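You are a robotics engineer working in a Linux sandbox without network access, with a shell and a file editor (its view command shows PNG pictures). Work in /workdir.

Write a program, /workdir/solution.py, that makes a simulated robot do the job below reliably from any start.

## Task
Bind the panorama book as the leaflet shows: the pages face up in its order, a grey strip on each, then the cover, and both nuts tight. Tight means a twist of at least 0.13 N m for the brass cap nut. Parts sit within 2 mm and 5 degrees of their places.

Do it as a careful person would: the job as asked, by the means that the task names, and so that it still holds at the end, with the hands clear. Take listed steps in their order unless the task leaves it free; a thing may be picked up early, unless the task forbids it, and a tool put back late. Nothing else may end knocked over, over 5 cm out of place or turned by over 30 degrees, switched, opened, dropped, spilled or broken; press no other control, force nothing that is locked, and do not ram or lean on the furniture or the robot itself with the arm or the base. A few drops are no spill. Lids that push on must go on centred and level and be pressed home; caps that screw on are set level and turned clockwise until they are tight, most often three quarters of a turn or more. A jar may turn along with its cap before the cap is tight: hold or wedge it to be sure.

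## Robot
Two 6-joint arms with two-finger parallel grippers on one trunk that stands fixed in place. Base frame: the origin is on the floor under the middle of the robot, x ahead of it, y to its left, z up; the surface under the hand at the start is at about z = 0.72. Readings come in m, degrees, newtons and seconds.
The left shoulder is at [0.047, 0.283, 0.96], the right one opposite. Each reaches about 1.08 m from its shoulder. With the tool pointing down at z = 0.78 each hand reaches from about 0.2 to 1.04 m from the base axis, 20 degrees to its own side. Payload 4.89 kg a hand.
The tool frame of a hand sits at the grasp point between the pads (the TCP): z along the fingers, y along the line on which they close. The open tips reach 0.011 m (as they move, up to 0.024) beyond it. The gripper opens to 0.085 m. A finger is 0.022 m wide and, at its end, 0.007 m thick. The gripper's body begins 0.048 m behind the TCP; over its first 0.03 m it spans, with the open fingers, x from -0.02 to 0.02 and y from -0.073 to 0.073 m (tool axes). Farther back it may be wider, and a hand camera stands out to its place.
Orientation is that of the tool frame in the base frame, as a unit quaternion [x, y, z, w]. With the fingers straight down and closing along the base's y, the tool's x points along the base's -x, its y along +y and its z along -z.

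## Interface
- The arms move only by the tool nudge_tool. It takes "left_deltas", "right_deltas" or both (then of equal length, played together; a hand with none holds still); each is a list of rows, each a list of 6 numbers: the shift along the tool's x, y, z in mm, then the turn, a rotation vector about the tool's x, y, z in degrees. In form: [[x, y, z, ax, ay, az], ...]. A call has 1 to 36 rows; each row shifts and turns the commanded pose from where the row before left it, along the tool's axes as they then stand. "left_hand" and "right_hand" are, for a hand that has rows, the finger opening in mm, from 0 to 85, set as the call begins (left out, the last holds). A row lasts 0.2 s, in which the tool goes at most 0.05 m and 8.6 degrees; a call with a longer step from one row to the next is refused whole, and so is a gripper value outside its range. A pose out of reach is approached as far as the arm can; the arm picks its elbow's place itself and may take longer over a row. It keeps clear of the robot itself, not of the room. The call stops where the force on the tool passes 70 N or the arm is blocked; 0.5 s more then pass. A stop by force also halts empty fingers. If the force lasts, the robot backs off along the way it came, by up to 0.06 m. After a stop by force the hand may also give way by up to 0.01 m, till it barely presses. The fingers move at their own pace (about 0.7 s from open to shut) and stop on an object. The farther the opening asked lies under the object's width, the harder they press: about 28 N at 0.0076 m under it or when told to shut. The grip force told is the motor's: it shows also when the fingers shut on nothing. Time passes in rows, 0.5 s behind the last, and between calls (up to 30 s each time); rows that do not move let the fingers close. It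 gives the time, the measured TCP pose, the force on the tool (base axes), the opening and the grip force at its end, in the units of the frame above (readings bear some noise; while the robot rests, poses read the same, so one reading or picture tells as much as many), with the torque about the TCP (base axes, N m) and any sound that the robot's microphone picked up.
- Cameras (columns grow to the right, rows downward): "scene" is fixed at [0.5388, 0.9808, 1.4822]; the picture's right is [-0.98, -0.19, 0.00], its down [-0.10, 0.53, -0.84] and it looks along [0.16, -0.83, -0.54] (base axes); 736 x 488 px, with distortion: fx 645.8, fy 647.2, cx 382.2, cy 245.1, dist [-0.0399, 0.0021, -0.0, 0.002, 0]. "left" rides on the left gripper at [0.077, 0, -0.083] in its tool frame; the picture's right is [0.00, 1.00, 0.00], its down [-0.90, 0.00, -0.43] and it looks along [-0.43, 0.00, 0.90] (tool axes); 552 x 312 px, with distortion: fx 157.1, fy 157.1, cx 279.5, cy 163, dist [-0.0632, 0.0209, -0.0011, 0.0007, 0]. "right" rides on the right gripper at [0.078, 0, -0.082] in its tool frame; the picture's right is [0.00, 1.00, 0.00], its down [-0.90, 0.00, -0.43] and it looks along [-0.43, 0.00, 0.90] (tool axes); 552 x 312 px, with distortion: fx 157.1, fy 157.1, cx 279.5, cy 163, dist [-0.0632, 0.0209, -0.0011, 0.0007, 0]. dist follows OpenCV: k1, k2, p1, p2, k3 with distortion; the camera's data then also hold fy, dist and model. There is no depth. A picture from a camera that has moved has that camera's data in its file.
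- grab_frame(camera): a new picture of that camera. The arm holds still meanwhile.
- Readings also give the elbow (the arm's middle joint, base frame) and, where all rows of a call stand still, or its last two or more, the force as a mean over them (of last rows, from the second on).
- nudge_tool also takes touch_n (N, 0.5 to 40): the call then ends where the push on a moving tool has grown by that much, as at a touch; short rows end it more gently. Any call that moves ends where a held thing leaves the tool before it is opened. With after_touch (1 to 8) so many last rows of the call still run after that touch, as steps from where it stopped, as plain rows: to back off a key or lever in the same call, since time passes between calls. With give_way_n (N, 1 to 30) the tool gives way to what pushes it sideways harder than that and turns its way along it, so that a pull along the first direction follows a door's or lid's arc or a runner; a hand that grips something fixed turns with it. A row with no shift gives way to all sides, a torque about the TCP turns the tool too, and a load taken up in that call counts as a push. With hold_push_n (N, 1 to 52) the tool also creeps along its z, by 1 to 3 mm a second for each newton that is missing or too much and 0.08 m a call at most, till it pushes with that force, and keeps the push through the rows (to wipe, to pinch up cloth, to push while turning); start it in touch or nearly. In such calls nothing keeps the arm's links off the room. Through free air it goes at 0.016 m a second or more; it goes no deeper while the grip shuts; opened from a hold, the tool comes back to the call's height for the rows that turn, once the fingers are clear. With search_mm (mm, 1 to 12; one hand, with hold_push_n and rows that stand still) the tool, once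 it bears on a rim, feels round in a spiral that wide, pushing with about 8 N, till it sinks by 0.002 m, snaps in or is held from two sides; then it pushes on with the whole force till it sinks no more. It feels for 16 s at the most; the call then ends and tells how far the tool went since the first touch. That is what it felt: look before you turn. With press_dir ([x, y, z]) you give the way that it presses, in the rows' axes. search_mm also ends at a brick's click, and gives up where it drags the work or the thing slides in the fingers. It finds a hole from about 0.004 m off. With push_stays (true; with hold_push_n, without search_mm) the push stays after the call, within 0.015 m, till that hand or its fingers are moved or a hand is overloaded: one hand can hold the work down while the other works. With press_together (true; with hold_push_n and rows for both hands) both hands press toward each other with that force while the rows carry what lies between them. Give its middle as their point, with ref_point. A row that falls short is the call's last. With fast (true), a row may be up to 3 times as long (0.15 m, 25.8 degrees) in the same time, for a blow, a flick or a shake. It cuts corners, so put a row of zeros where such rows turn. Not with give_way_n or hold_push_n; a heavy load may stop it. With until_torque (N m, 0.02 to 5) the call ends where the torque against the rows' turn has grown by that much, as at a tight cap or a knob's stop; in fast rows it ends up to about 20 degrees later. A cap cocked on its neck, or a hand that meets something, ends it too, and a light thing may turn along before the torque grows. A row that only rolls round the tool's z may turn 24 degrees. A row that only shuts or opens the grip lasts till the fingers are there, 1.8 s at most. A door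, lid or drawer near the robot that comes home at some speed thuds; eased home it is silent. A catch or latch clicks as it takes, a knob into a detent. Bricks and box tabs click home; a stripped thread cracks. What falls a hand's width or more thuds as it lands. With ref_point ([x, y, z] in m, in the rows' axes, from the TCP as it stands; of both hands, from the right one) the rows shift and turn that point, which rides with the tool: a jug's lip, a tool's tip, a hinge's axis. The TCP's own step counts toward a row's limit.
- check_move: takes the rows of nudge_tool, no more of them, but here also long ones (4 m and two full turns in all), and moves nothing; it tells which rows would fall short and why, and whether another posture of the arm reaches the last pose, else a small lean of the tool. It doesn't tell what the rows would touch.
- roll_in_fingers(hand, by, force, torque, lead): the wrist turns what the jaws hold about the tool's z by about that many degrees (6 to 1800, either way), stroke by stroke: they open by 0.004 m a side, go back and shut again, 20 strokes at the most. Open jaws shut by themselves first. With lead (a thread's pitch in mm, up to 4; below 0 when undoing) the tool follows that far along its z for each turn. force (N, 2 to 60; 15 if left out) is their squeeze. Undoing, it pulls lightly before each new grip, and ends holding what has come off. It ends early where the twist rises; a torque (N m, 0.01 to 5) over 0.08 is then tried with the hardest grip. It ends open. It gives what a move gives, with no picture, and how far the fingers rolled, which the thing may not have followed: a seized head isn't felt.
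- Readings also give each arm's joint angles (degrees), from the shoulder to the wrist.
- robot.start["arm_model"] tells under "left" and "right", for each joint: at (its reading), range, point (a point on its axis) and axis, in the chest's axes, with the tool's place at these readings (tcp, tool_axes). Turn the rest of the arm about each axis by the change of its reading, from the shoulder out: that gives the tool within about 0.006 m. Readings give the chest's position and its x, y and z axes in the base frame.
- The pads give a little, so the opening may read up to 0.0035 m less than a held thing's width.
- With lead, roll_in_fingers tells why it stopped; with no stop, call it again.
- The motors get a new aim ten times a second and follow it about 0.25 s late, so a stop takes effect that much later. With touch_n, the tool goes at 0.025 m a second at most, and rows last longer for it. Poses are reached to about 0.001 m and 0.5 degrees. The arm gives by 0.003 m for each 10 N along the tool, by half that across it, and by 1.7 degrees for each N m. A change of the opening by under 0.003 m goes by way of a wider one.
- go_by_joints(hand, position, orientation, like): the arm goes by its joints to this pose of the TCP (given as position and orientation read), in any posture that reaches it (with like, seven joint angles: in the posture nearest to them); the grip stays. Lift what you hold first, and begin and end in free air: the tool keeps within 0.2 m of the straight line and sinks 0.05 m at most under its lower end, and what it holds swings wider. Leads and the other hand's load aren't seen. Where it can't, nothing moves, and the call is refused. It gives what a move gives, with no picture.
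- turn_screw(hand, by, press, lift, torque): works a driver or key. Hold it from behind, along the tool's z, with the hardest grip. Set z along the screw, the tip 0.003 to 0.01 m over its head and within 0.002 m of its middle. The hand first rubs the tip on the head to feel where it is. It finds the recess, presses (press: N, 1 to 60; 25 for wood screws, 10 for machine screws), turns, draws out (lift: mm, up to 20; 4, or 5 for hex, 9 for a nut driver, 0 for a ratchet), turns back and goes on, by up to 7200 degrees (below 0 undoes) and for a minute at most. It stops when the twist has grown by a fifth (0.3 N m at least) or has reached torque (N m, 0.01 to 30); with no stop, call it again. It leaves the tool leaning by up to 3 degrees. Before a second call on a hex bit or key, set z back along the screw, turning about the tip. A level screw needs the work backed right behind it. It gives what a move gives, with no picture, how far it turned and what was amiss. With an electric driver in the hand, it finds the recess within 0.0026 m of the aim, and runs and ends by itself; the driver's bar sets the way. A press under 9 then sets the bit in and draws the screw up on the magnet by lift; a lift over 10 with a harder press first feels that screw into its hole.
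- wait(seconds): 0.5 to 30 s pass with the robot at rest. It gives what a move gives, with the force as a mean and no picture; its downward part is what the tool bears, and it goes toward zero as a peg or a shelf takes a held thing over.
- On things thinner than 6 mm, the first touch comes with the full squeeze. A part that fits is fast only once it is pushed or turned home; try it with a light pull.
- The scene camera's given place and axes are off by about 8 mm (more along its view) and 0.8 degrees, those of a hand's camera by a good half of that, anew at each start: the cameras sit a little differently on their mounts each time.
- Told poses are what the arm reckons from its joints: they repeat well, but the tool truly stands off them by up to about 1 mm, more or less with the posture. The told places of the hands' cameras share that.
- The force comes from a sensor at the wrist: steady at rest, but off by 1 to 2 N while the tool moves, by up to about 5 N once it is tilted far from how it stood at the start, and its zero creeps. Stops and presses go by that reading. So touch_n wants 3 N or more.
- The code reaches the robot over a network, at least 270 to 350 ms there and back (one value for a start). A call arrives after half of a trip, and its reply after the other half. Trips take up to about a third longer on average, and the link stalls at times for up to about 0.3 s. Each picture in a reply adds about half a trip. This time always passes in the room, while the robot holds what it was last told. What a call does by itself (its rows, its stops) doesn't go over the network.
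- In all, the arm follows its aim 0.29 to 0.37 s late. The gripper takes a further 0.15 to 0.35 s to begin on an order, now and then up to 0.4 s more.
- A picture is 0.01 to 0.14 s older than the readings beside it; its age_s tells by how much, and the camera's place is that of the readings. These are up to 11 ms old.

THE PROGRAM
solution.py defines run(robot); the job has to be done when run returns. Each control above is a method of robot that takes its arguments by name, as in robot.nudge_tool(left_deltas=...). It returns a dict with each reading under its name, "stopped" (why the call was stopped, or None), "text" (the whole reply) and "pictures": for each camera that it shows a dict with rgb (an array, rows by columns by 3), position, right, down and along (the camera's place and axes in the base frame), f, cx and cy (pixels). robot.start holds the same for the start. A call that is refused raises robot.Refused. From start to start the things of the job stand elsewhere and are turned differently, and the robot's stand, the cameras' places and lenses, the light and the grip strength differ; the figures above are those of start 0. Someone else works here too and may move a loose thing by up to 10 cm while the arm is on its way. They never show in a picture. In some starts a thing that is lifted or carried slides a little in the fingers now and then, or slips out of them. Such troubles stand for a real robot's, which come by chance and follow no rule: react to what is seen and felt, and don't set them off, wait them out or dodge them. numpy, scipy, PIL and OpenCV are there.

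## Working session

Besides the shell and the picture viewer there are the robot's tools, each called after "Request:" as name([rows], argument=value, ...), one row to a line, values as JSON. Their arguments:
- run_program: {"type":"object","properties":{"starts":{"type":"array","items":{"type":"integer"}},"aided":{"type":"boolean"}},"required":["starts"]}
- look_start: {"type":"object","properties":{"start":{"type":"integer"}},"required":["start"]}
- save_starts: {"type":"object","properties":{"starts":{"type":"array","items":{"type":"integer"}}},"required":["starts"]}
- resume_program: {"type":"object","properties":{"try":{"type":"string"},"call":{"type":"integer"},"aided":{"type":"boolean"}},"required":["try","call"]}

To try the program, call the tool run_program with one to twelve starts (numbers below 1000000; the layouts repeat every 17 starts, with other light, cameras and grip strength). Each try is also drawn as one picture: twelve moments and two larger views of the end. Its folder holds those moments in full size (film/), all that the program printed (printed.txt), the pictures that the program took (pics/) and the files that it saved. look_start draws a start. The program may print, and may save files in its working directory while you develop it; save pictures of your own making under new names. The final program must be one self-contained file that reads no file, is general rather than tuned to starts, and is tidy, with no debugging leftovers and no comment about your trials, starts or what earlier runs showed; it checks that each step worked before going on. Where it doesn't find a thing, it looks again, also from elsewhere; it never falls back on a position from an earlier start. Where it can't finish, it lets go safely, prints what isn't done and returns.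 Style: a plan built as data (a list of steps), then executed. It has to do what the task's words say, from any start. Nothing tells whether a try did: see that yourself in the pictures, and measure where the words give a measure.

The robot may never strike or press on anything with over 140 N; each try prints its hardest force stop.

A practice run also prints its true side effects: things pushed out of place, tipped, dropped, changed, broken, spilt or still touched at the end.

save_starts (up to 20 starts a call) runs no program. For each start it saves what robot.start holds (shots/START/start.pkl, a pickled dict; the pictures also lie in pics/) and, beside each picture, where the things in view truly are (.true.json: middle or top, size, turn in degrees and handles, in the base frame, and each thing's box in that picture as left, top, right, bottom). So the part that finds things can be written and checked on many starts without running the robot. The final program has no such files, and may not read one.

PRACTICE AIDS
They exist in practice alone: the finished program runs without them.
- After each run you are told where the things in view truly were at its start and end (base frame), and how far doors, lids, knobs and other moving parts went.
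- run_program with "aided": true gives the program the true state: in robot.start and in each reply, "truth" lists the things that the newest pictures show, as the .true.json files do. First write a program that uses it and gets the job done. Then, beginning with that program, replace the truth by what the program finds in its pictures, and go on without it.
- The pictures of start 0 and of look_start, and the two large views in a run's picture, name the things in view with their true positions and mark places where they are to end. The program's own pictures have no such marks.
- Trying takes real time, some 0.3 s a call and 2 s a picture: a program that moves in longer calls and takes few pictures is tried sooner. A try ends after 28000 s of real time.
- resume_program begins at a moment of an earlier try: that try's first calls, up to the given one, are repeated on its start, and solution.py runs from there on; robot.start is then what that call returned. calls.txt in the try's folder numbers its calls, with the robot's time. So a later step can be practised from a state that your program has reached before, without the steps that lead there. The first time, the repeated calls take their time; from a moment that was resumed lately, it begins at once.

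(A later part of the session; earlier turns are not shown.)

View /workdir/v/a.png

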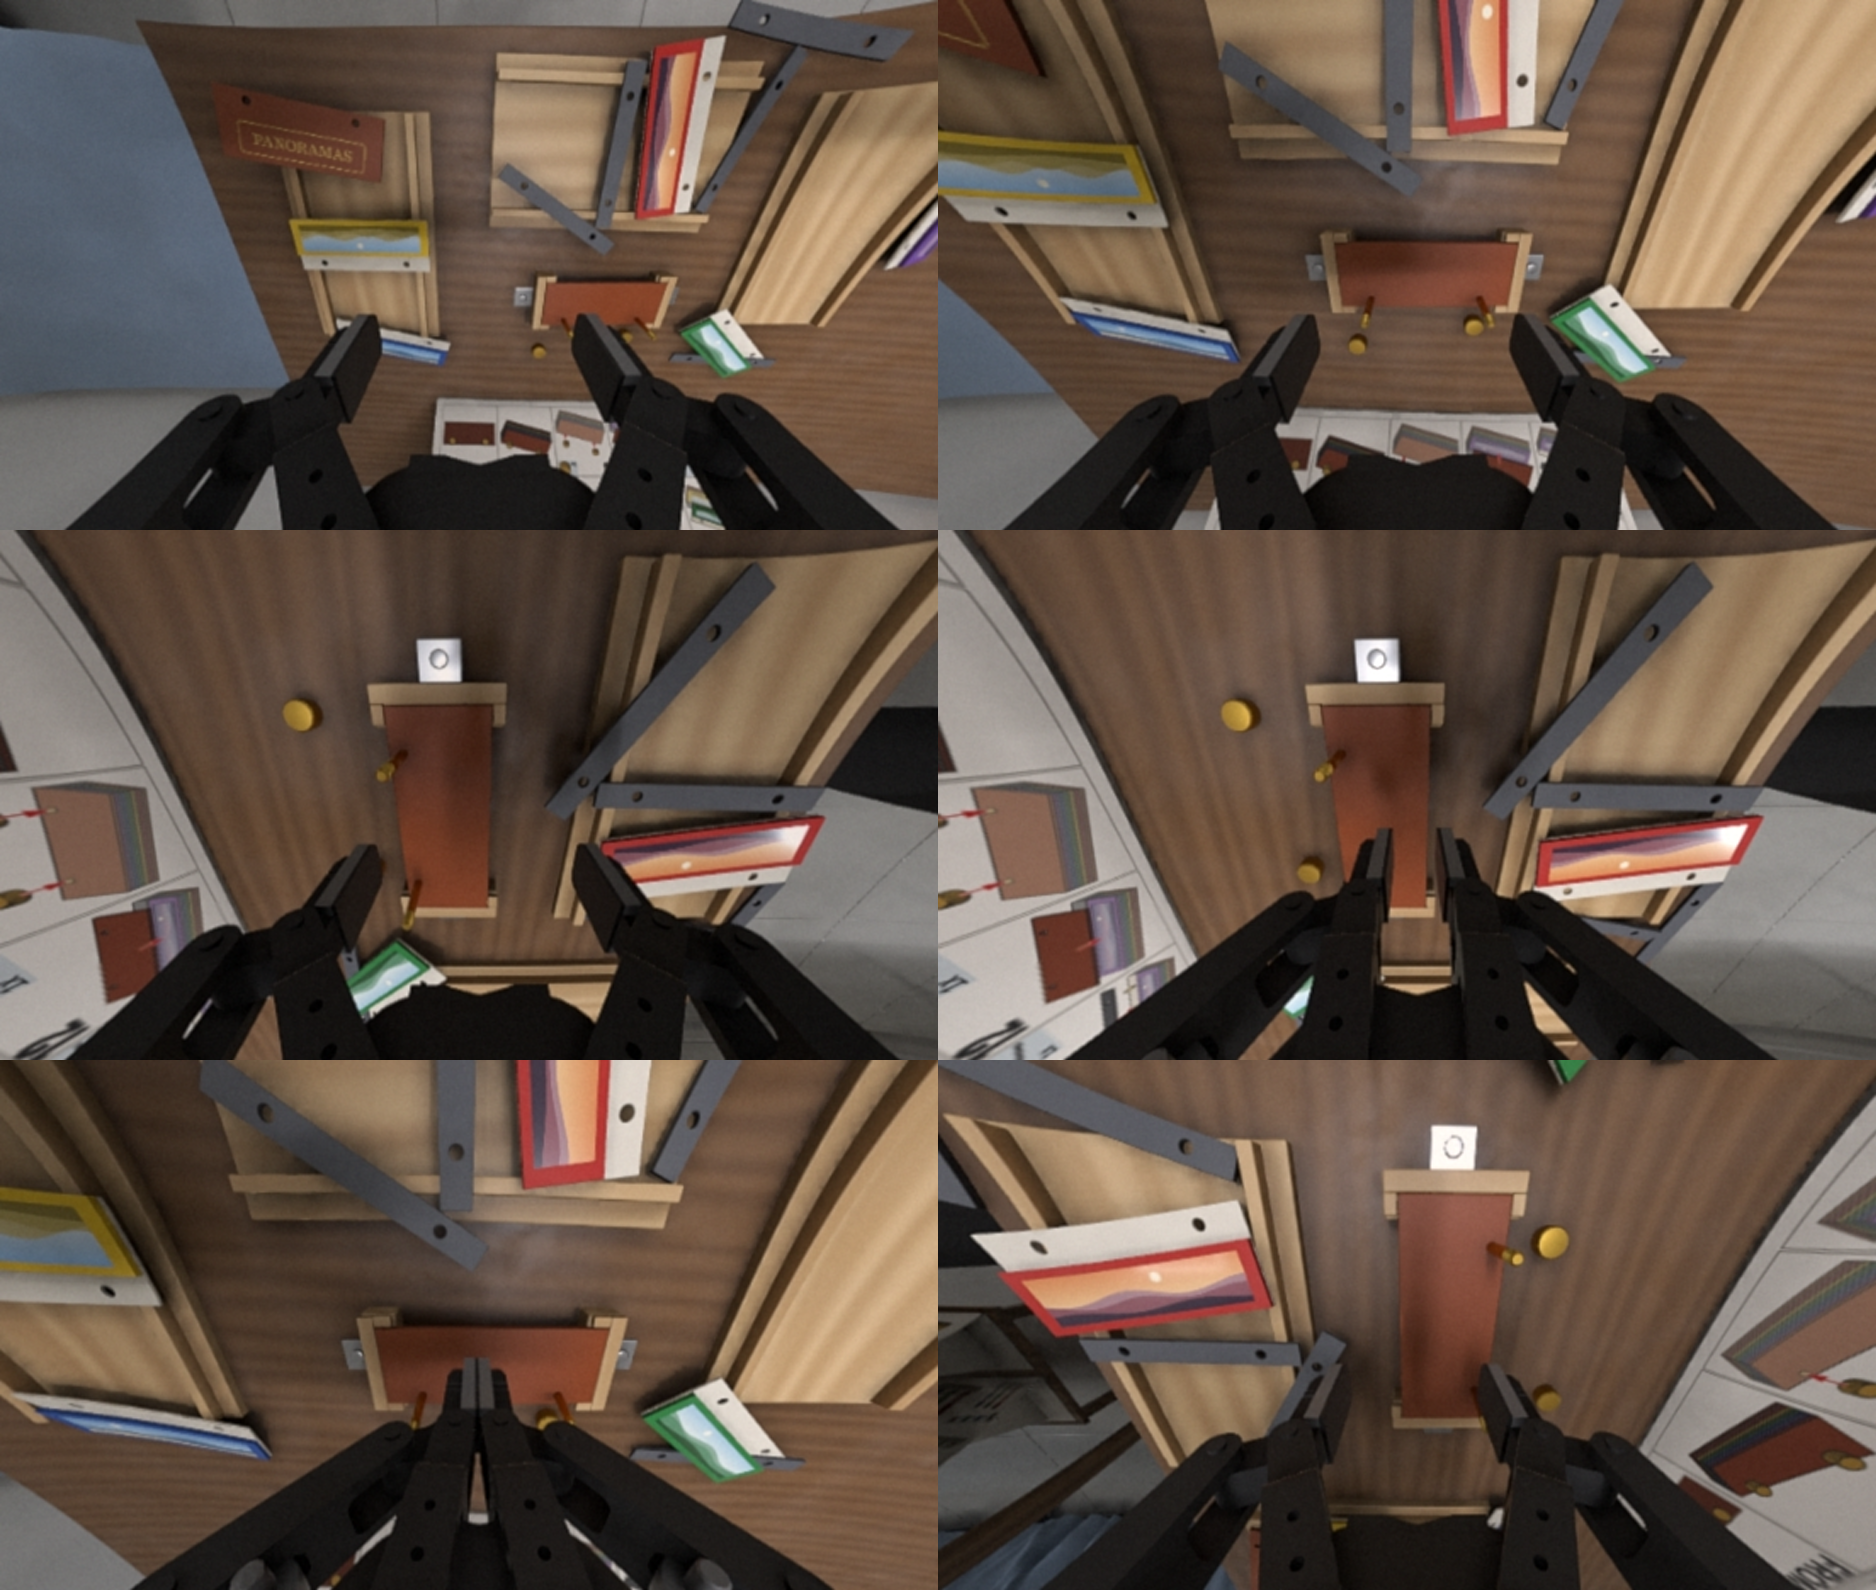

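View /workdir/v/b.png

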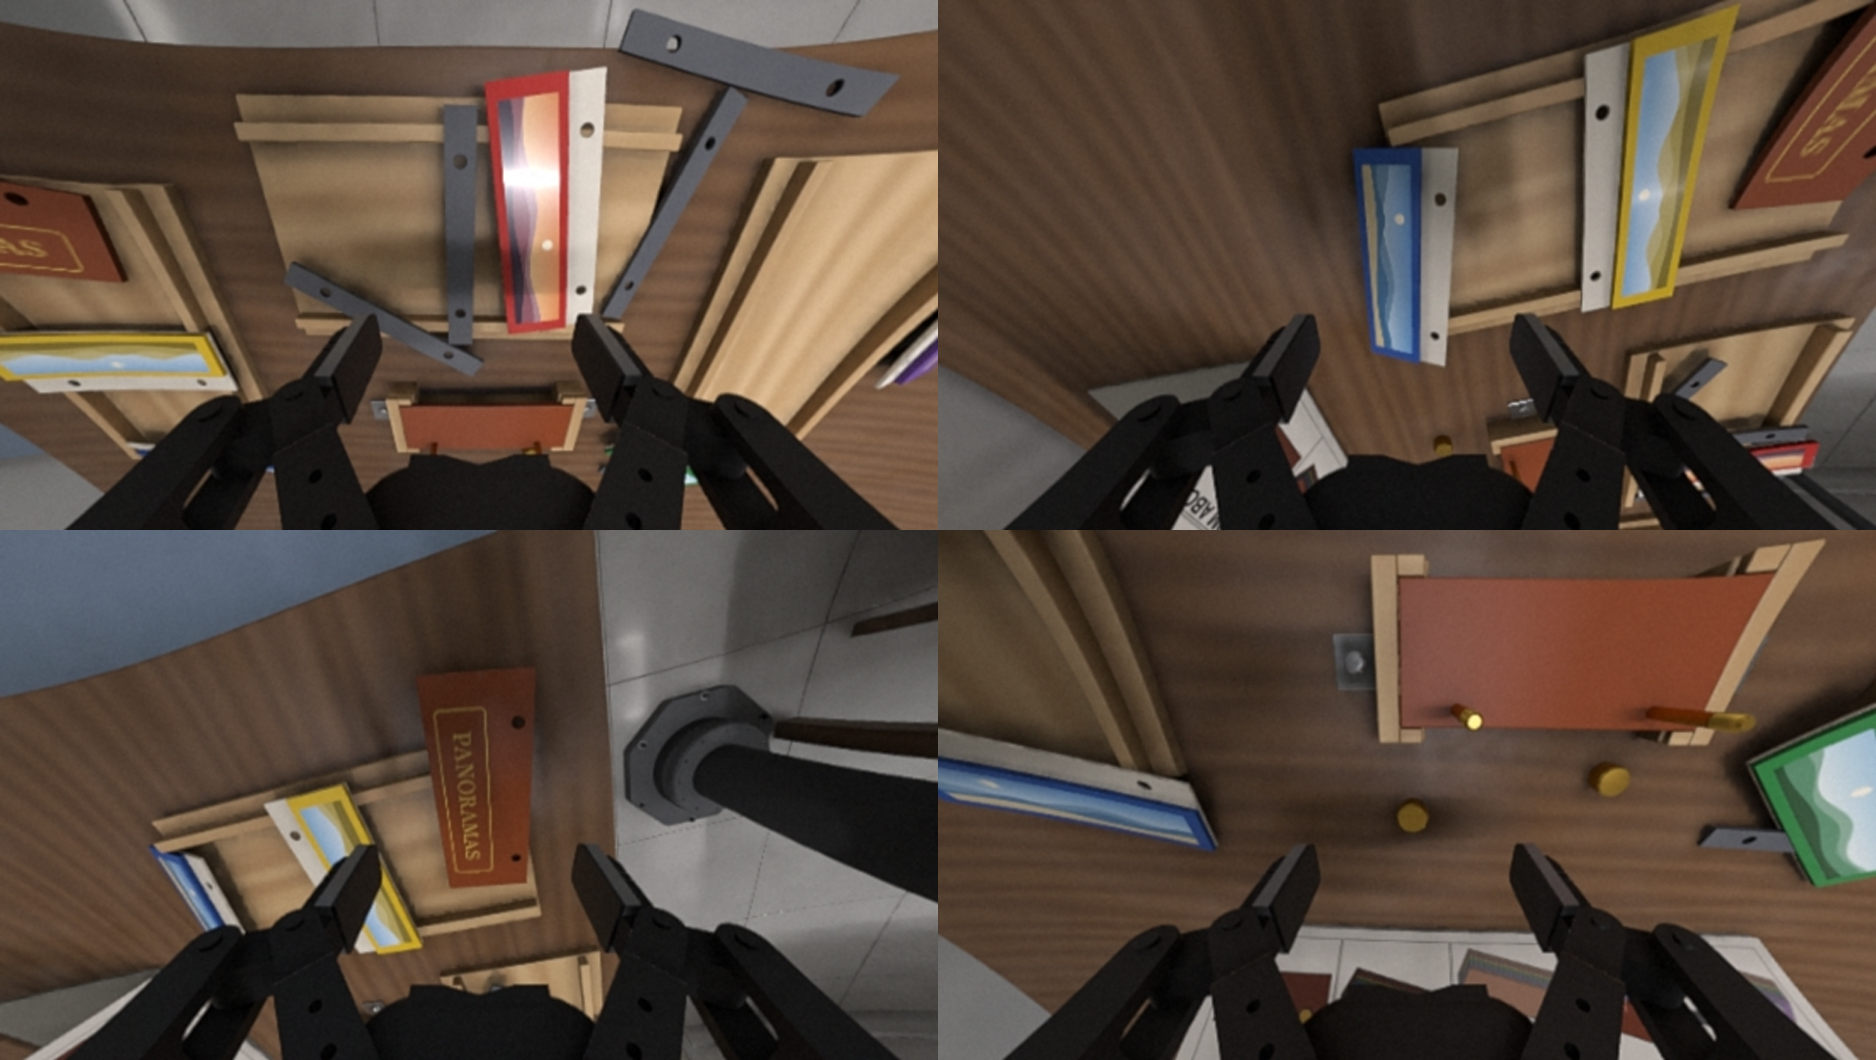

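```bash
cd /workdir; mkdir -p dev; cat > dev/exp_base.py <<'EOF'
import numpy as np, time, pickle
from scipy.spatial.transform import Rotation as Ro
np.set_printoptions(precision=4,suppress=True,linewidth=160)
def down(yaw,pitch=0,roll=0):
    return Ro.from_euler('z',yaw,degrees=True).as_matrix()@np.diag([-1.,1,-1])@Ro.from_euler('yx',[pitch,roll],degrees=True).as_matrix()
def rows(p0,R0,p1,R1,step=0.045,ang=8.0):
    rv=Ro.from_matrix(R0.T@R1).as_rotvec()
    n=max(1,int(np.ceil(max(np.linalg.norm(p1-p0)/step,np.degrees(np.linalg.norm(rv))/ang))))
    out=[];R=R0
    for i in range(n):
        out.append(list(R.T@(p1-p0)/n*1000)+list(np.degrees(rv/n)))
        R=R@Ro.from_rotvec(rv/n).as_matrix()
    return [[float(v) for v in r] for r in out]
class X:
    def __init__(s,robot): s.r=robot; s.st=robot.start; s.log=[]
    def pose(s,h): return np.array(s.st[h+'_position']),Ro.from_quat(s.st[h+'_orientation']).as_matrix()
    def show(s,h,tag=''):
        t=s.st; print(tag,h,'p',t[h+'_position'],'q',t[h+'_orientation'],'F',t[h+'_wrist_force'],'M',t[h+'_ft_torque'],'w',t[h+'_gripper_width'],t[h+'_grip_force'],'t',t['t'],t['stopped'])
    def go(s,h,p,R,step=0.045,ang=8.0,still=0,**k):
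        if np.isscalar(R): R=down(R)
        s.st=s.r.nudge_tool(**{h+'_deltas':rows(*s.pose(h),np.array(p,float),R,step,ang)+[[0]*6]*still},**k); s.show(h,'GO '+str(np.array(p)))
    def rel(s,h,rw,**k):
        s.st=s.r.nudge_tool(**{h+'_deltas':rw},**k); s.show(h,'REL')
    def grip(s,h,w,n=1): s.rel(h,[[0]*6]*n,**{h+'_hand':w})
    def wait(s,h,t=0.5): s.st=s.r.wait(seconds=t); s.show(h,'WAIT')
    def look(s,h,tag=''):
        r=s.r.grab_frame(camera=h); s.log.append((h,tag,r,s.st)); p=r['pictures'][h]; print('look',len(s.log)-1,h,tag,p['position']); return r
    def save(s): pickle.dump(s.log,open('log.pkl','wb'))
EOF
cat dev/exp_base.py > solution.py; cat >> solution.py <<'EOF'
def run(robot):
    x=X(robot); h='right'
    x.go(h,[0.85,-0.19,0.80],0); x.wait(h); x.wait(h); x.rel(h,[[0]*6]); x.rel(h,[[0]*6])
    x.go(h,[0.75,-0.19,0.85],40); x.rel(h,[[0]*6]); x.rel(h,[[0]*6])
    x.go(h,[0.85,-0.19,0.80],90,still=3); x.rel(h,[[0]*6]); 
    for w in (85,70,56,40,26,16,0):
        x.go(h,[0.85,-0.19,0.752],90,still=2,right_hand=w); x.wait(h)
        x.rel(h,[[0,0,1,0,0,0]]*26,touch_n=3); x.wait(h)
        if w==85: print(x.st['text'])
    x.go(h,[0.85,-0.19,0.85],0,right_hand=68)
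    x.go(h,[0.666,-0.019,0.80],98-90,still=2); x.look(h,'pre')
    x.go(h,[0.666,-0.019,0.7505],8,still=2,step=0.02); x.look(h,'at')
    x.grip(h,50); print(x.st['text']); x.look(h,'shut')
    x.go(h,[0.666,-0.019,0.80],8,still=2,step=0.02); x.look(h,'lift')
    x.go(h,[0.70,-0.019,0.90],8,still=2); x.look(h,'lift')
    x.go('left',[0.70,0.20,0.95],down(-90,0),left_hand=85)
    x.go('left',[0.70,0.14,0.93],down(-90,-40)); x.look('left','side')
    x.go(h,[0.70,-0.019,0.90],90,still=2); x.look('left','side')
    x.go('left',[0.70,0.14,0.90],down(-90,-55)); x.look('left','side'); x.look('scene')
    x.save()
EOF
```

```text
(no output)
```

Request:
run_program(starts=[0], aided=true)

```text
start 0: the program ran to its end; ended at 100 s after 57 calls; force stops 0; side effects: wa page red is still touched; picture: runs/004_start0/film.png
truly, at the start (base frame, m): red album page middle [0.666, -0.019, 0.74], turned 8.0 degrees; spacer strip middle [0.666, 0.055, 0.728], turned -18.0 degrees; yellow album page middle [0.768, -0.318, 0.74], turned -91.0 degrees; spacer strip middle [0.94, 0.146, 0.729], turned -92.0 degrees; green album page middle [0.912, 0.135, 0.734], turned 49.0 degrees; spacer strip middle [0.679, -0.068, 0.739], turned -1.0 degrees; blue album page middle [0.903, -0.306, 0.733], turned 75.0 degrees; spacer strip middle [0.589, 0.082, 0.722], turned 78.0 degrees; purple album page middle [0.724, 0.275, 0.732], turned -174.0 degrees; spacer strip middle [0.733, -0.116, 0.739], turned -124.0 degrees; front album cover middle [0.665, -0.355, 0.737], turned 79.0 degrees; brass cap nut middle [0.92, -0.115, 0.726], turned -41.0 degrees; brass cap nut middle [0.898, -0.004, 0.726], turned 76.0 degrees; page rest middle [0.755, 0.185,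 0.728], turned -90.0 degrees; cover rest middle [0.768, -0.318, 0.728], turned -91.0 degrees; strip rest middle [0.679, -0.068, 0.728], turned -1.0 degrees
truly, at the end (base frame, m): red album page middle [0.7, -0.018, 0.887], turned 89.0 degrees; spacer strip middle [0.666, 0.055, 0.728], turned -18.0 degrees; yellow album page middle [0.768, -0.318, 0.74], turned -91.0 degrees; spacer strip middle [0.94, 0.146, 0.729], turned -92.0 degrees; green album page middle [0.912, 0.135, 0.734], turned 49.0 degrees; spacer strip middle [0.679, -0.071, 0.739], turned 0.0 degrees; blue album page middle [0.903, -0.306, 0.733], turned 75.0 degrees; spacer strip middle [0.589, 0.082, 0.722], turned 78.0 degrees; purple album page middle [0.724, 0.275, 0.732], turned -174.0 degrees; spacer strip middle [0.733, -0.116, 0.739], turned -124.0 degrees; front album cover middle [0.665, -0.355, 0.737], turned 79.0 degrees; brass cap nut middle [0.92, -0.115, 0.726], turned -41.0 degrees; brass cap nut middle [0.898, -0.004, 0.726], turned 76.0 degrees; strip rest middle [0.679, -0.068, 0.728], turned -1.0 degrees; page rest middle [0.755, 0.185, 0.728], turned -90.0 degrees; back album cover middle [0.84, -0.05, 0.757], turned -90.0 degrees
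0.3] M [0.1, 0.04, 0.0] w 0.0678 0.0 t 77.3 None
look 0 right pre [ 0.5869 -0.0322  0.8828]
GO [ 0.666  -0.019   0.7505] right p [0.6656, -0.0186, 0.7512] q [-0.071, 0.997, 0.0, -0.002] F [0.0, -0.4, 2.3] M [0.03, 0.07, 0.0] w 0.0685 0.2 t 79.7 None
look 1 right at [ 0.5881 -0.0308  0.8348]
REL right p [0.6663, -0.0189, 0.7536] q [-0.072, 0.997, -0.004, 0.0] F [-0.8, -2.5, 7.2] M [-0.18, 0.04, -0.01] w 0.056 16.5 t 82.4 None
t: 82.4
left_position: [0.679, 0.225, 1.032]
left_orientation: [0.001, 1.0, 0.0, 0.0]
left_wrist_force: [0.4, -0.2, 0.6]
left_mean force: [0.48, -0.37, 0.22]
left_ft_torque: [0.03, 0.07, -0.02]
left_gripper_width: 0.0851
left_grip_force: 0.2
left_joint angles: [5.5, 21.0, 0.0, 81.3, 102.2, 90.0, 5.5]
left_elbow: [0.2111, 0.398, 1.3572]
right_position: [0.6663, -0.0189, 0.7536]
right_orientation: [-0.072, 0.997, -0.004, 0.0]
right_wrist_force: [-0.8, -2.5, 7.2]
right_mean force: [-0.62, -2.23, 6.3]
right_ft_torque: [-0.18, 0.04, -0.01]
right_gripper_width: 0.056
right_grip_force: 16.5
right_joint angles: [23.0, 47.7, 0.0, 82.0, 129.5, 90.4, 14.8]
right_elbow: [0.3459, -0.291, 1.2459]
right joints allow a turn about the tool's z of: [160.0, -190.0]
chest position: [-0.0004, -0.0, 0.9598]
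chest axes: [[1.0, 0.0, 0.0002], [0.0, 1.0, 0.0], [-0.0002, 0.0, 1.0]]
look 2 right shut [ 0.5888 -0.0303  0.8368]
GO [ 0.666 -0.019  0.8  ] right p [0.666, -0.0191, 0.7968] q [-0.067, 0.998, 0.004, -0.002] F [0.3, -0.3, -0.6] M [0.03, 0.08, 0.0] w 0.056 16.1 t 84.8 None
look 3 right lift [ 0.5887 -0.0312  0.8799]
GO [ 0.7   -0.019  0.9  ] right p [0.6998, -0.0197, 0.9005] q [-0.072, 0.997, 0.0, 0.001] F [0.0, -0.2, -0.5] M [0.02, 0.02, 0.0] w 0.056 16.4 t 87.2 None
look 4 right lift [ 0.6218 -0.0317  0.9833]
GO [0.7  0.2  0.95] left p [0.6999, 0.1994, 0.9498] q [0.707, 0.708, -0.002, 0.001] F [0.8, -0.3, 0.5] M [0.05, 0.12, 0.03] w 0.0851 0.0 t 91.0 None
GO [0.7  0.14 0.93] left p [0.7003, 0.1405, 0.9305] q [0.664, 0.666, -0.239, 0.241] F [1.0, -0.2, 0.8] M [0.03, 0.09, -0.08] w 0.0851 0.0 t 92.9 None
look 5 left side [0.7007 0.2532 0.9453]
GO [ 0.7   -0.019  0.9  ] right p [0.6999, -0.0181, 0.9004] q [-0.704, 0.71, 0.001, 0.0] F [0.3, -0.4, 0.3] M [0.04, 0.06, 0.0] w 0.056 16.6 t 96.9 None
look 6 left side [0.7007 0.2532 0.9452]
GO [0.7  0.14 0.9 ] left p [0.6995, 0.1398, 0.9004] q [0.631, 0.624, -0.326, 0.326] F [0.6, -0.9, 0.5] M [0.04, 0.04, -0.04] w 0.0851 0.1 t 98.8 None
look 7 left side [0.7008 0.2524 0.8855]
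look 8 scene  [0.5388 0.9808 1.4822]
```

```bash
cd /workdir; grep -E '^(GO|REL|WAIT)' runs/004_start0/printed.txt | head -42 | cut -c1-220; cat > dev/sheet.py <<'EOF'
import sys,pickle,cv2,numpy as np
# usage: sheet.py log.pkl out scale cols idx...
log=pickle.load(open(sys.argv[1],'rb')); sc=float(sys.argv[3]); cols=int(sys.argv[4])
ims=[]
for a in sys.argv[5:]:
    i,*crop=a.split(':'); e=log[int(i)]; im=e[2]['pictures'][e[0]]['rgb'][:,:,::-1]
    if crop:
        x0,y0,x1,y1=map(int,crop[0].split(',')); im=im[y0:y1,x0:x1]
    im=cv2.resize(im,None,fx=sc,fy=sc,interpolation=cv2.INTER_CUBIC).copy(); cv2.putText(im,i+' '+str(e[1]),(4,14),0,0.5,(0,255,255),1); ims.append(im)
H=max(i.shape[0] for i in ims);W=max(i.shape[1] for i in ims)
ims=[np.pad(i,((0,H-i.shape[0]),(0,W-i.shape[1]),(0,0))) for i in ims]
while len(ims)%cols: ims.append(np.zeros_like(ims[0]))
cv2.imwrite(sys.argv[2],np.vstack([np.hstack(ims[j:j+cols]) for j in range(0,len(ims),cols)]))
EOF
python3 dev/sheet.py runs/004_start0/log.pkl v/a.png 3 2 1:140,20,420,280 3:140,20,420,280 6:140,20,420,280 7:140,20,420,280
```

```text
GO [ 0.85 -0.19  0.8 ] right p [0.8504, -0.1897, 0.8003] q [0.0, 1.0, -0.001, -0.002] F [-0.1, -0.1, -0.3] M [0.02, -0.02, 0.01] w 0.0851 0.3 t 2.4 None
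WAIT right p [0.8502, -0.1899, 0.7998] q [0.001, 1.0, 0.0, 0.0] F [-0.2, -0.3, 0.0] M [0.03, -0.02, 0.01] w 0.0851 0.1 t 3.7 None
WAIT right p [0.8502, -0.1899, 0.7998] q [0.001, 1.0, 0.0, 0.0] F [-0.2, -0.1, 0.2] M [0.02, -0.02, 0.01] w 0.0851 0.1 t 5.0 None
REL right p [0.8502, -0.1899, 0.7998] q [0.001, 1.0, 0.0, 0.0] F [-0.1, -0.5, 0.3] M [0.07, 0.0, 0.01] w 0.0851 0.1 t 6.1 None
REL right p [0.8502, -0.1899, 0.7998] q [0.001, 1.0, 0.0, 0.0] F [-0.6, -0.4, -0.2] M [0.06, -0.07, 0.01] w 0.0851 0.0 t 7.3 None
GO [ 0.75 -0.19  0.85] right p [0.75, -0.1905, 0.8505] q [-0.344, 0.939, 0.001, -0.001] F [0.2, -0.5, -0.1] M [0.06, 0.04, 0.01] w 0.0851 0.0 t 9.4 None
REL right p [0.7501, -0.1904, 0.8504] q [-0.343, 0.939, 0.001, -0.001] F [0.1, 0.4, -0.3] M [-0.06, 0.01, 0.0] w 0.0851 0.1 t 10.5 None
REL right p [0.7502, -0.1904, 0.8505] q [-0.343, 0.939, 0.001, -0.001] F [-0.2, -0.1, -0.2] M [0.01, -0.03, 0.01] w 0.0851 0.0 t 11.6 None
GO [ 0.85 -0.19  0.8 ] right p [0.8494, -0.1896, 0.8] q [-0.706, 0.708, 0.001, 0.0] F [0.0, 0.1, 0.3] M [-0.01, 0.01, 0.02] w 0.0851 0.0 t 14.6 None
REL right p [0.8494, -0.1896, 0.8] q [-0.705, 0.709, 0.001, 0.0] F [0.0, 0.1, 0.4] M [-0.02, 0.01, 0.02] w 0.0851 0.1 t 15.7 None
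GO [ 0.85  -0.19   0.752] right p [0.8507, -0.1905, 0.7523] q [0.708, -0.706, -0.001, 0.0] F [0.2, -0.3, 0.1] M [0.04, 0.03, 0.01] w 0.0851 0.0 t 17.4 None
WAIT right p [0.8506, -0.1905, 0.7524] q [0.708, -0.706, -0.001, 0.0] F [-0.2, -0.5, 0.3] M [0.07, -0.01, 0.02] w 0.0851 0.0 t 18.7 None
REL right p [0.8506, -0.1904, 0.7306] q [0.708, -0.706, -0.001, -0.001] F [-0.3, -0.9, 0.7] M [0.11, -0.07, 0.01] w 0.0851 0.3 t 24.4 stopped in row 25 (right hand): the force on the tool changed by as much as was asked;
WAIT right p [0.8506, -0.1905, 0.7306] q [0.708, -0.706, -0.001, -0.001] F [0.0, -0.8, 0.5] M [0.11, -0.01, 0.01] w 0.0851 0.2 t 25.8 None
GO [ 0.85  -0.19   0.752] right p [0.8494, -0.1898, 0.7521] q [0.708, -0.706, 0.003, 0.002] F [0.5, -0.2, 0.0] M [0.01, 0.08, 0.01] w 0.0704 0.0 t 27.3 None
WAIT right p [0.8494, -0.1897, 0.752] q [0.708, -0.706, 0.003, 0.002] F [0.4, -0.3, 0.1] M [0.03, 0.07, 0.01] w 0.0704 0.0 t 28.6 None
REL right p [0.8497, -0.1898, 0.736] q [0.708, -0.706, 0.002, 0.002] F [0.1, -0.1, 1.2] M [0.02, 0.04, 0.0] w 0.0704 0.2 t 33.2 stopped in row 19 (right hand): the force on the tool changed by as much as was asked; the c
WAIT right p [0.8497, -0.1898, 0.736] q [0.709, -0.705, 0.002, 0.002] F [-0.1, -0.1, 1.2] M [0.0, 0.02, 0.0] w 0.0704 0.1 t 34.5 None
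GO [ 0.85  -0.19   0.752] right p [0.8502, -0.1897, 0.7521] q [-0.706, 0.708, -0.001, 0.001] F [-0.3, -0.3, -0.1] M [0.05, -0.02, 0.01] w 0.0563 0.1 t 36.1 None
WAIT right p [0.8502, -0.1898, 0.752] q [-0.706, 0.708, -0.001, 0.001] F [0.0, -0.5, -0.1] M [0.06, 0.01, 0.01] w 0.0563 0.0 t 37.4 None
REL right p [0.8501, -0.1899, 0.7396] q [-0.706, 0.708, 0.0, 0.0] F [-0.1, -0.3, 0.9] M [0.05, 0.0, 0.01] w 0.0563 0.2 t 41.3 stopped in row 15 (right hand): the force on the tool changed by as much as was asked; the com
WAIT right p [0.8501, -0.1899, 0.7396] q [-0.706, 0.708, -0.001, 0.001] F [-0.2, -0.2, 0.8] M [0.03, -0.01, 0.02] w 0.0563 0.0 t 42.6 None
GO [ 0.85  -0.19   0.752] right p [0.8501, -0.1899, 0.7518] q [-0.706, 0.708, -0.001, 0.001] F [-0.2, -0.1, -0.7] M [0.02, -0.01, 0.0] w 0.0403 0.1 t 44.1 None
WAIT right p [0.8501, -0.1899, 0.7517] q [-0.706, 0.708, -0.001, 0.001] F [-0.2, 0.0, -0.5] M [-0.01, -0.03, 0.0] w 0.0403 0.1 t 45.4 None
REL right p [0.8504, -0.19, 0.7424] q [-0.706, 0.708, 0.0, 0.0] F [0.1, -0.4, 0.9] M [0.05, 0.04, 0.01] w 0.0403 0.1 t 48.8 stopped in row 13 (right hand): the force on the tool changed by as much as was asked; the comma
WAIT right p [0.8504, -0.19, 0.7424] q [-0.706, 0.708, -0.001, 0.001] F [0.0, -0.4, 0.8] M [0.05, 0.03, 0.01] w 0.0403 0.1 t 50.1 None
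GO [ 0.85  -0.19   0.752] right p [0.8502, -0.1898, 0.7516] q [-0.706, 0.708, -0.001, 0.001] F [0.1, -0.1, -0.5] M [0.01, 0.02, 0.01] w 0.0262 0.1 t 51.6 None
WAIT right p [0.8502, -0.1898, 0.7516] q [-0.706, 0.708, -0.001, 0.001] F [0.0, 0.0, -0.6] M [-0.01, 0.01, 0.02] w 0.0262 0.1 t 52.9 None
REL right p [0.8498, -0.1899, 0.7437] q [-0.706, 0.708, 0.0, 0.0] F [0.4, -0.1, 1.0] M [0.03, 0.07, 0.01] w 0.0262 0.1 t 55.9 stopped in row 11 (right hand): the force on the tool changed by as much as was asked; the com
WAIT right p [0.8499, -0.1899, 0.7437] q [-0.706, 0.708, -0.001, 0.001] F [0.4, 0.0, 0.5] M [0.0, 0.07, 0.01] w 0.0262 0.1 t 57.1 None
GO [ 0.85  -0.19   0.752] right p [0.8499, -0.1899, 0.752] q [0.709, -0.705, -0.002, 0.003] F [0.0, -0.4, -0.5] M [0.05, 0.02, 0.01] w 0.0163 0.0 t 58.7 None
WAIT right p [0.8499, -0.19, 0.752] q [0.709, -0.705, -0.002, 0.003] F [0.2, -0.3, -0.7] M [0.03, 0.06, 0.0] w 0.0163 0.0 t 60.0 None
REL right p [0.8501, -0.1899, 0.7443] q [0.709, -0.705, -0.002, 0.003] F [-0.3, -0.3, 0.4] M [0.05, -0.03, 0.01] w 0.0163 0.1 t 63.0 stopped in row 11 (right hand): the force on the tool changed by as much as was asked; 
WAIT right p [0.8501, -0.1899, 0.7443] q [0.709, -0.705, -0.002, 0.003] F [-0.1, -0.3, 0.3] M [0.05, -0.01, 0.01] w 0.0163 0.0 t 64.3 None
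GO [ 0.85  -0.19   0.752] right p [0.8502, -0.19, 0.7517] q [0.709, -0.705, 0.001, -0.001] F [0.4, -0.2, 0.0] M [0.01, 0.07, 0.0] w 0.0 20.3 t 65.8 None
WAIT right p [0.8502, -0.19, 0.7516] q [0.709, -0.705, 0.001, -0.001] F [0.4, 0.2, -0.3] M [-0.04, 0.08, 0.0] w 0.0 19.6 t 67.1 None
REL right p [0.8497, -0.1899, 0.7438] q [0.709, -0.705, 0.0, 0.0] F [-0.2, -0.7, 1.2] M [0.09, 0.03, 0.02] w 0.0 19.8 t 70.1 stopped in row 11 (right hand): the force on the tool changed by as much as was asked; the comm
WAIT right p [0.8497, -0.1899, 0.7438] q [0.709, -0.705, 0.001, -0.001] F [0.2, -0.7, 0.6] M [0.1, 0.05, 0.01] w 0.0 20.2 t 71.4 None
GO [ 0.85 -0.19  0.85] right p [0.8495, -0.1907, 0.8492] q [0.006, 1.0, -0.001, -0.002] F [0.1, -0.3, -0.3] M [0.03, 0.04, 0.0] w 0.0678 0.0 t 74.8 None
GO [ 0.666 -0.019  0.8  ] right p [0.6652, -0.0197, 0.8001] q [-0.072, 0.997, 0.001, 0.003] F [0.1, -0.6, 0.3] M [0.1, 0.04, 0.0] w 0.0678 0.0 t 77.3 None
GO [ 0.666  -0.019   0.7505] right p [0.6656, -0.0186, 0.7512] q [-0.071, 0.997, 0.0, -0.002] F [0.0, -0.4, 2.3] M [0.03, 0.07, 0.0] w 0.0685 0.2 t 79.7 None
REL right p [0.6663, -0.0189, 0.7536] q [-0.072, 0.997, -0.004, 0.0] F [-0.8, -2.5, 7.2] M [-0.18, 0.04, -0.01] w 0.056 16.5 t 82.4 None
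```

View /workdir/v/a.png

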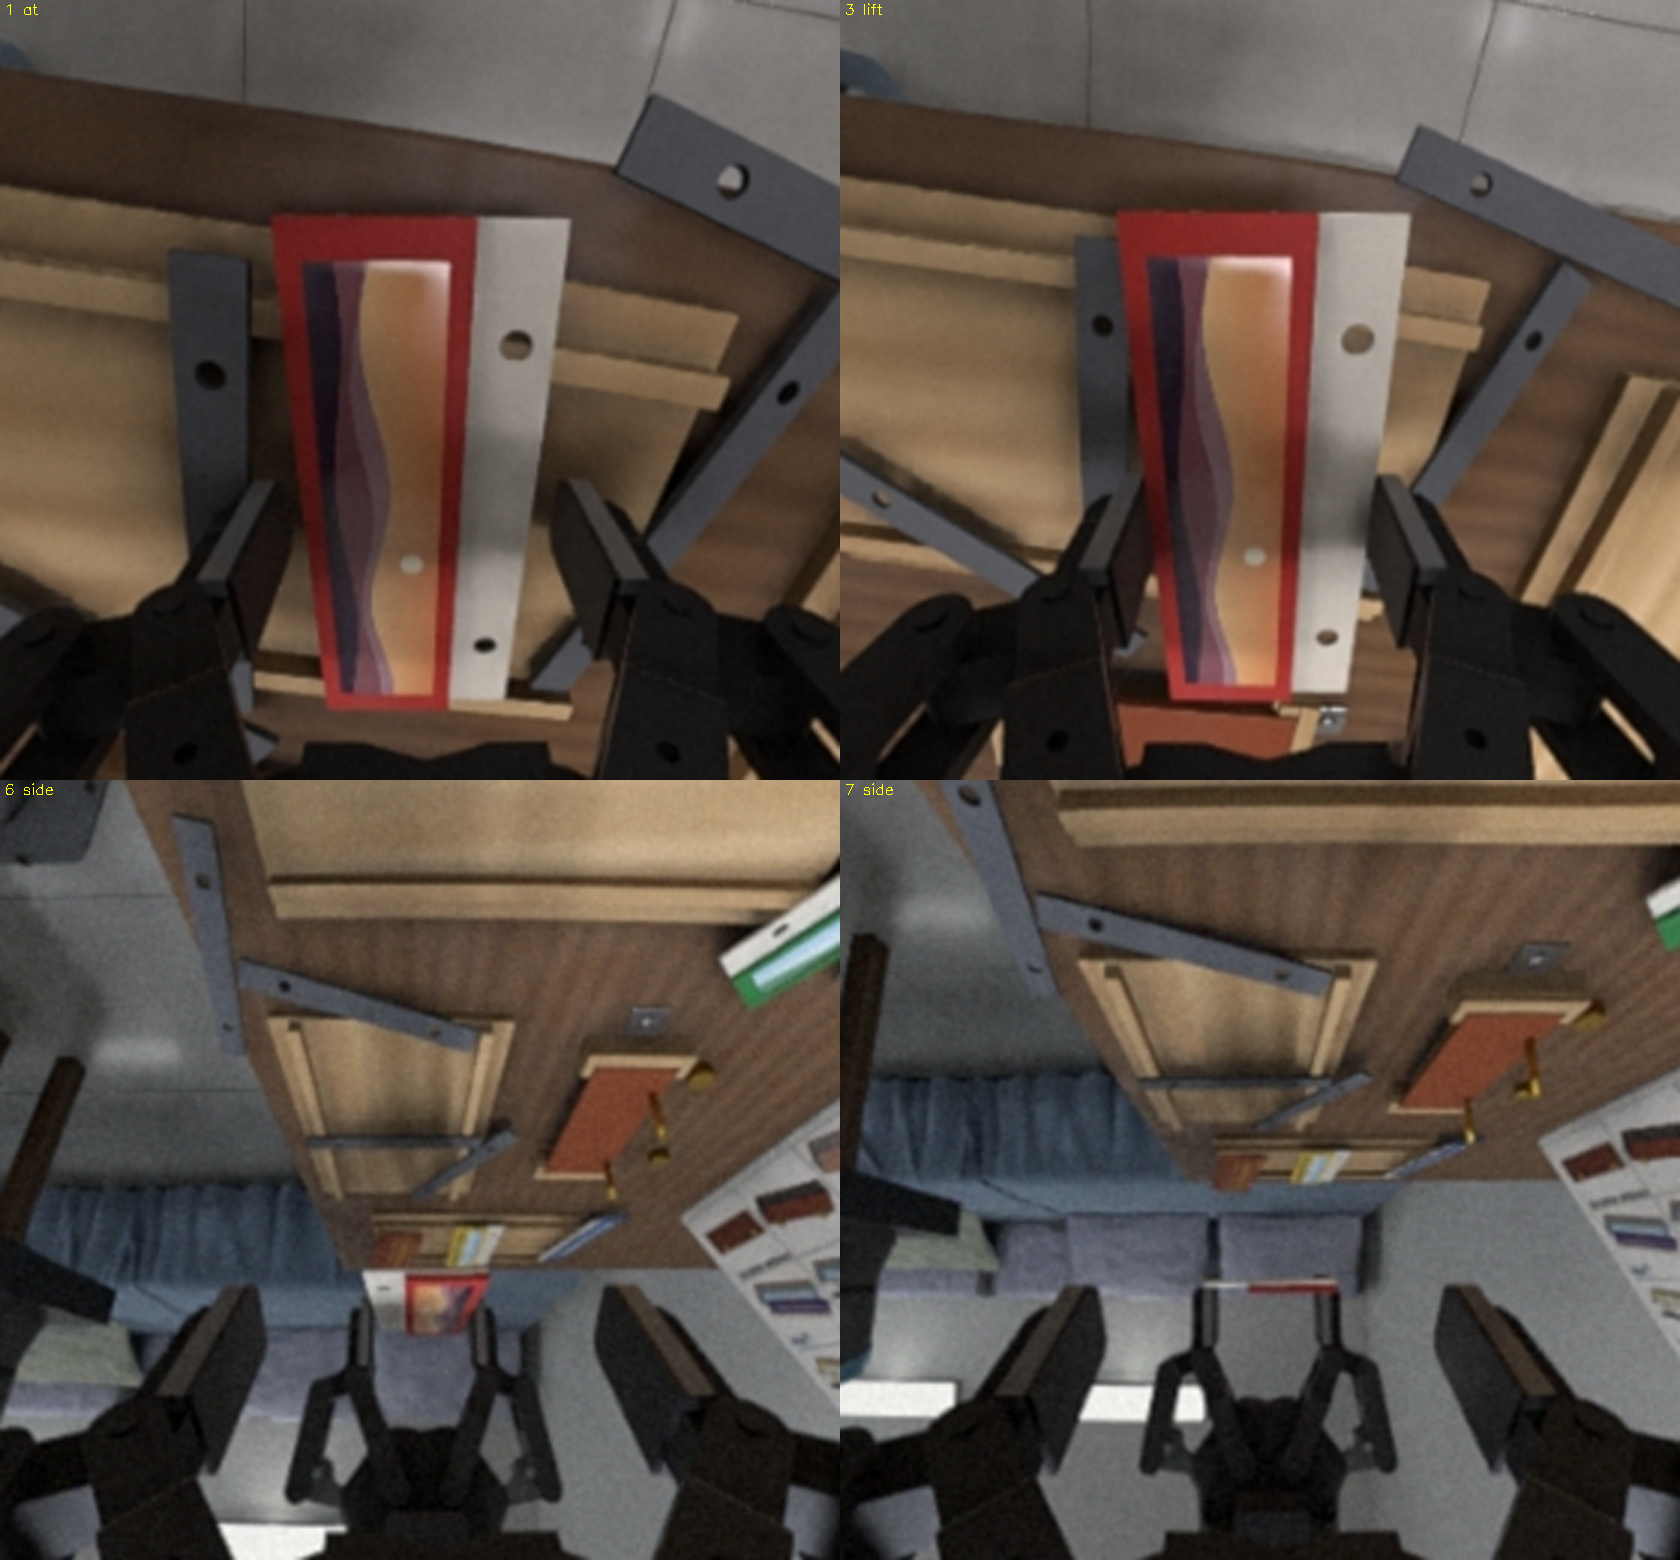

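```bash
cd /workdir; grep -m1 'stopped in' runs/004_start0/printed.txt | cut -c130-; cat dev/exp_base.py > solution.py; cat >> solution.py <<'EOF'
def run(robot):
    x=X(robot)
    import io,contextlib
    truth={}
    def note(r):
        for t in r.get('truth',[]): truth[(t['name'],tuple(t['centre']))]=t
    note(robot.start)
    x.log.append(('start','start',robot.start,robot.start))
    park={'left':[0.55,0.50,1.02],'right':[0.55,-0.55,1.02]}
    def cam_at(h,c,R,tag):
        x.go(h,np.array(c)-R@np.array([0.077,0,-0.083]),R,still=1); note(x.look(h,tag))
    x.go('left',park['left'],0)
    for h,ys in (('right',(-0.40,-0.16)),('left',(0.27,0.05))):
        for cx,cy in ((0.58,ys[0]),(0.72,ys[0]),(0.86,ys[0]),(0.86,ys[1]),(0.72,ys[1]),(0.58,ys[1])):
            cam_at(h,[cx,cy,0.95],down(0),'survey')
        cam_at(h,[0.76,ys[1]-0.04,0.92],down(90),'turn')
        cam_at(h,[0.76,ys[1]+0.04,0.92],down(-90),'turn')
        book=[t for t in truth.values() if t['name']=='back album cover']
        if book:
            c=book[0]['centre']
            for yaw in (-90,90):
                x.go(h,[c[0]+0.01,c[1],0.815],yaw,still=1); note(x.look(h,'book'))
        things=[t for t in truth.values() if any(k in t['name'] for k in ('album page','strip','front album','nut')) and 'rest' not in t['name'] and (t['centre'][1]>-0.04)==(h=='left')]
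        for t in sorted(things,key=lambda t:t['centre'][1]):
            c=np.array(t['centre']); yaw=(t['yaw']+90)%180-90
            if 'nut' in t['name']: yaw=0
            R=down(yaw); c[2]=0.815
            for s in (-1,1):
                Rs=down(yaw,0,0)
                x.go(h,c+s*0.055*R[:,1]-0.02*R[:,0],Rs,still=1); note(x.look(h,t['name']))
        x.go(h,[0.7,park[h][1]/2,0.95],0); x.go(h,park[h],0)
    x.log.append(('truth','truth',list(truth.values()),None))
    x.save()
EOF
python3 dev/sheet.py runs/004_start0/log.pkl v/a.png 8 2 0:170,160,280,270 0:290,160,400,270; python3 - <<'EOF'
import pickle,cv2,numpy as np
log=pickle.load(open('/workdir/runs/003_start0/log.pkl','rb'))
g=lambda i:log[i][1]['pictures']['right']['rgb'][:,:,::-1]
z=lambda im,s=8:cv2.resize(np.ascontiguousarray(im),None,fx=s,fy=s,interpolation=cv2.INTER_CUBIC)
gam=lambda im:(255*(im/255.)**0.6).astype(np.uint8)
cv2.imwrite('/workdir/v/a.png',np.vstack([np.hstack([z(gam(g(9)[170:260,160:240])),z(gam(g(9)[170:260,320:400]))]),z(g(9)[5:135,240:490],5.12)]))
EOF
```

```text
24.4 stopped in row 25 (right hand): the force on the tool changed by as much as was asked; the commanded pose now lies on the row's line, as far along as the tool got
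```

View /workdir/v/a.png

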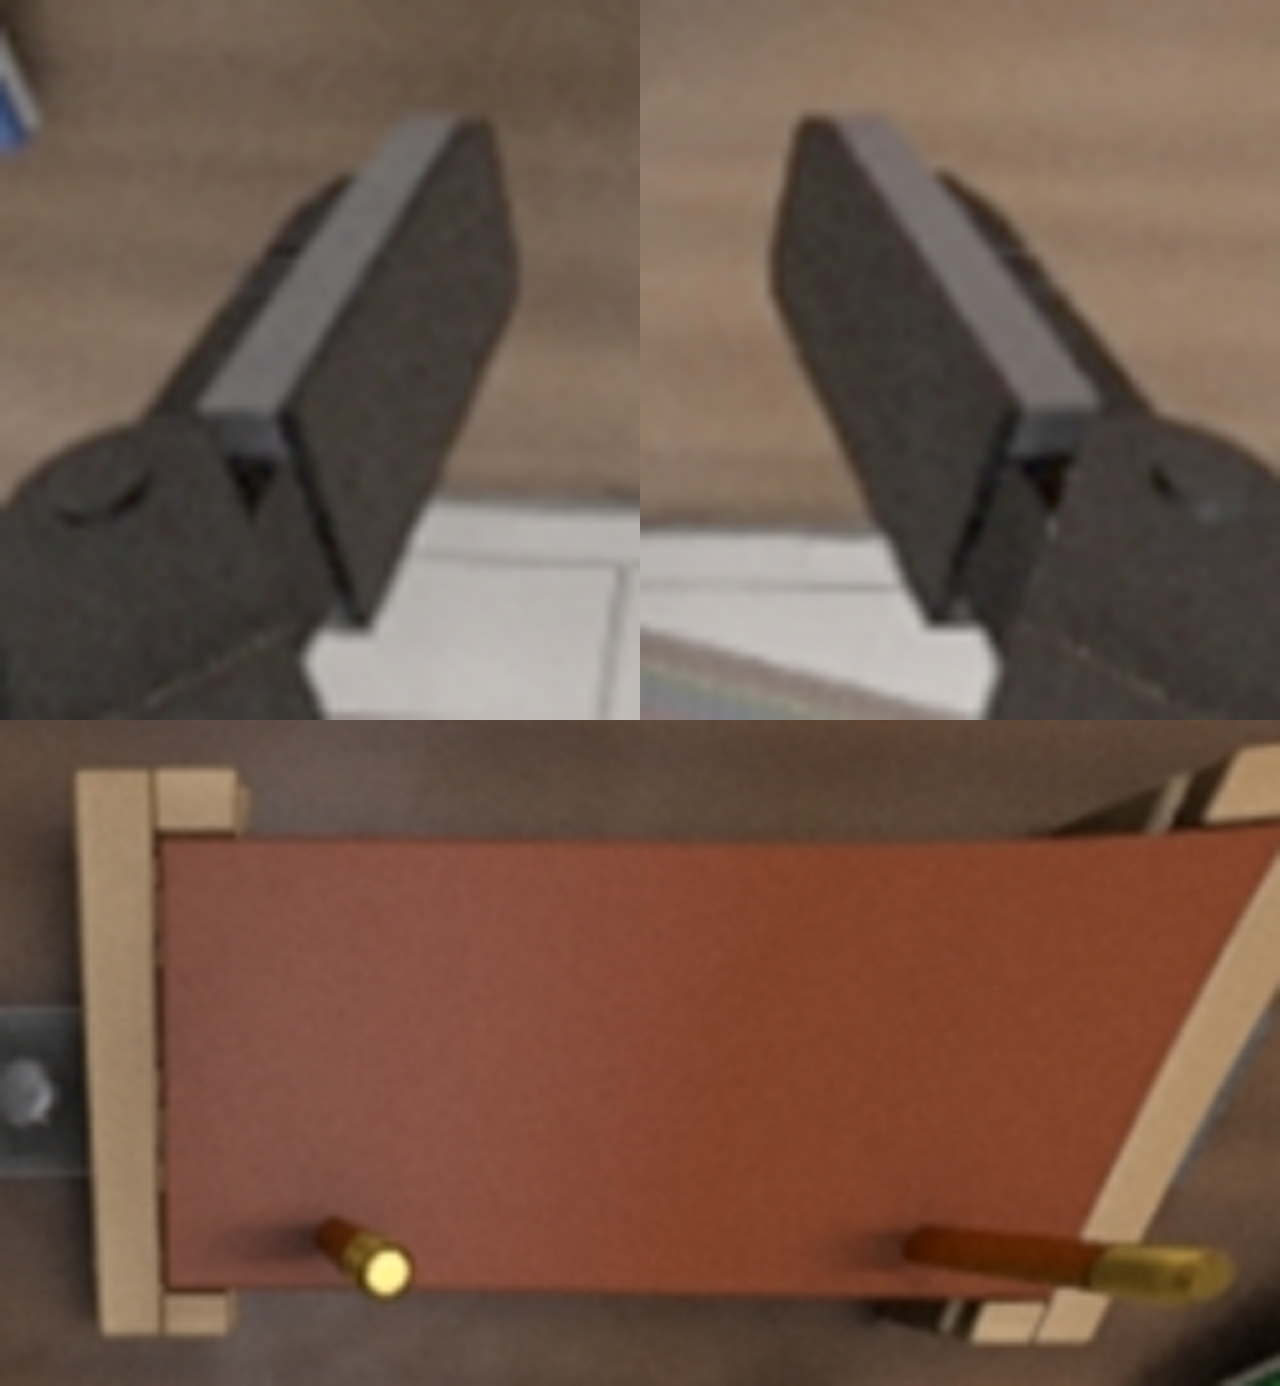

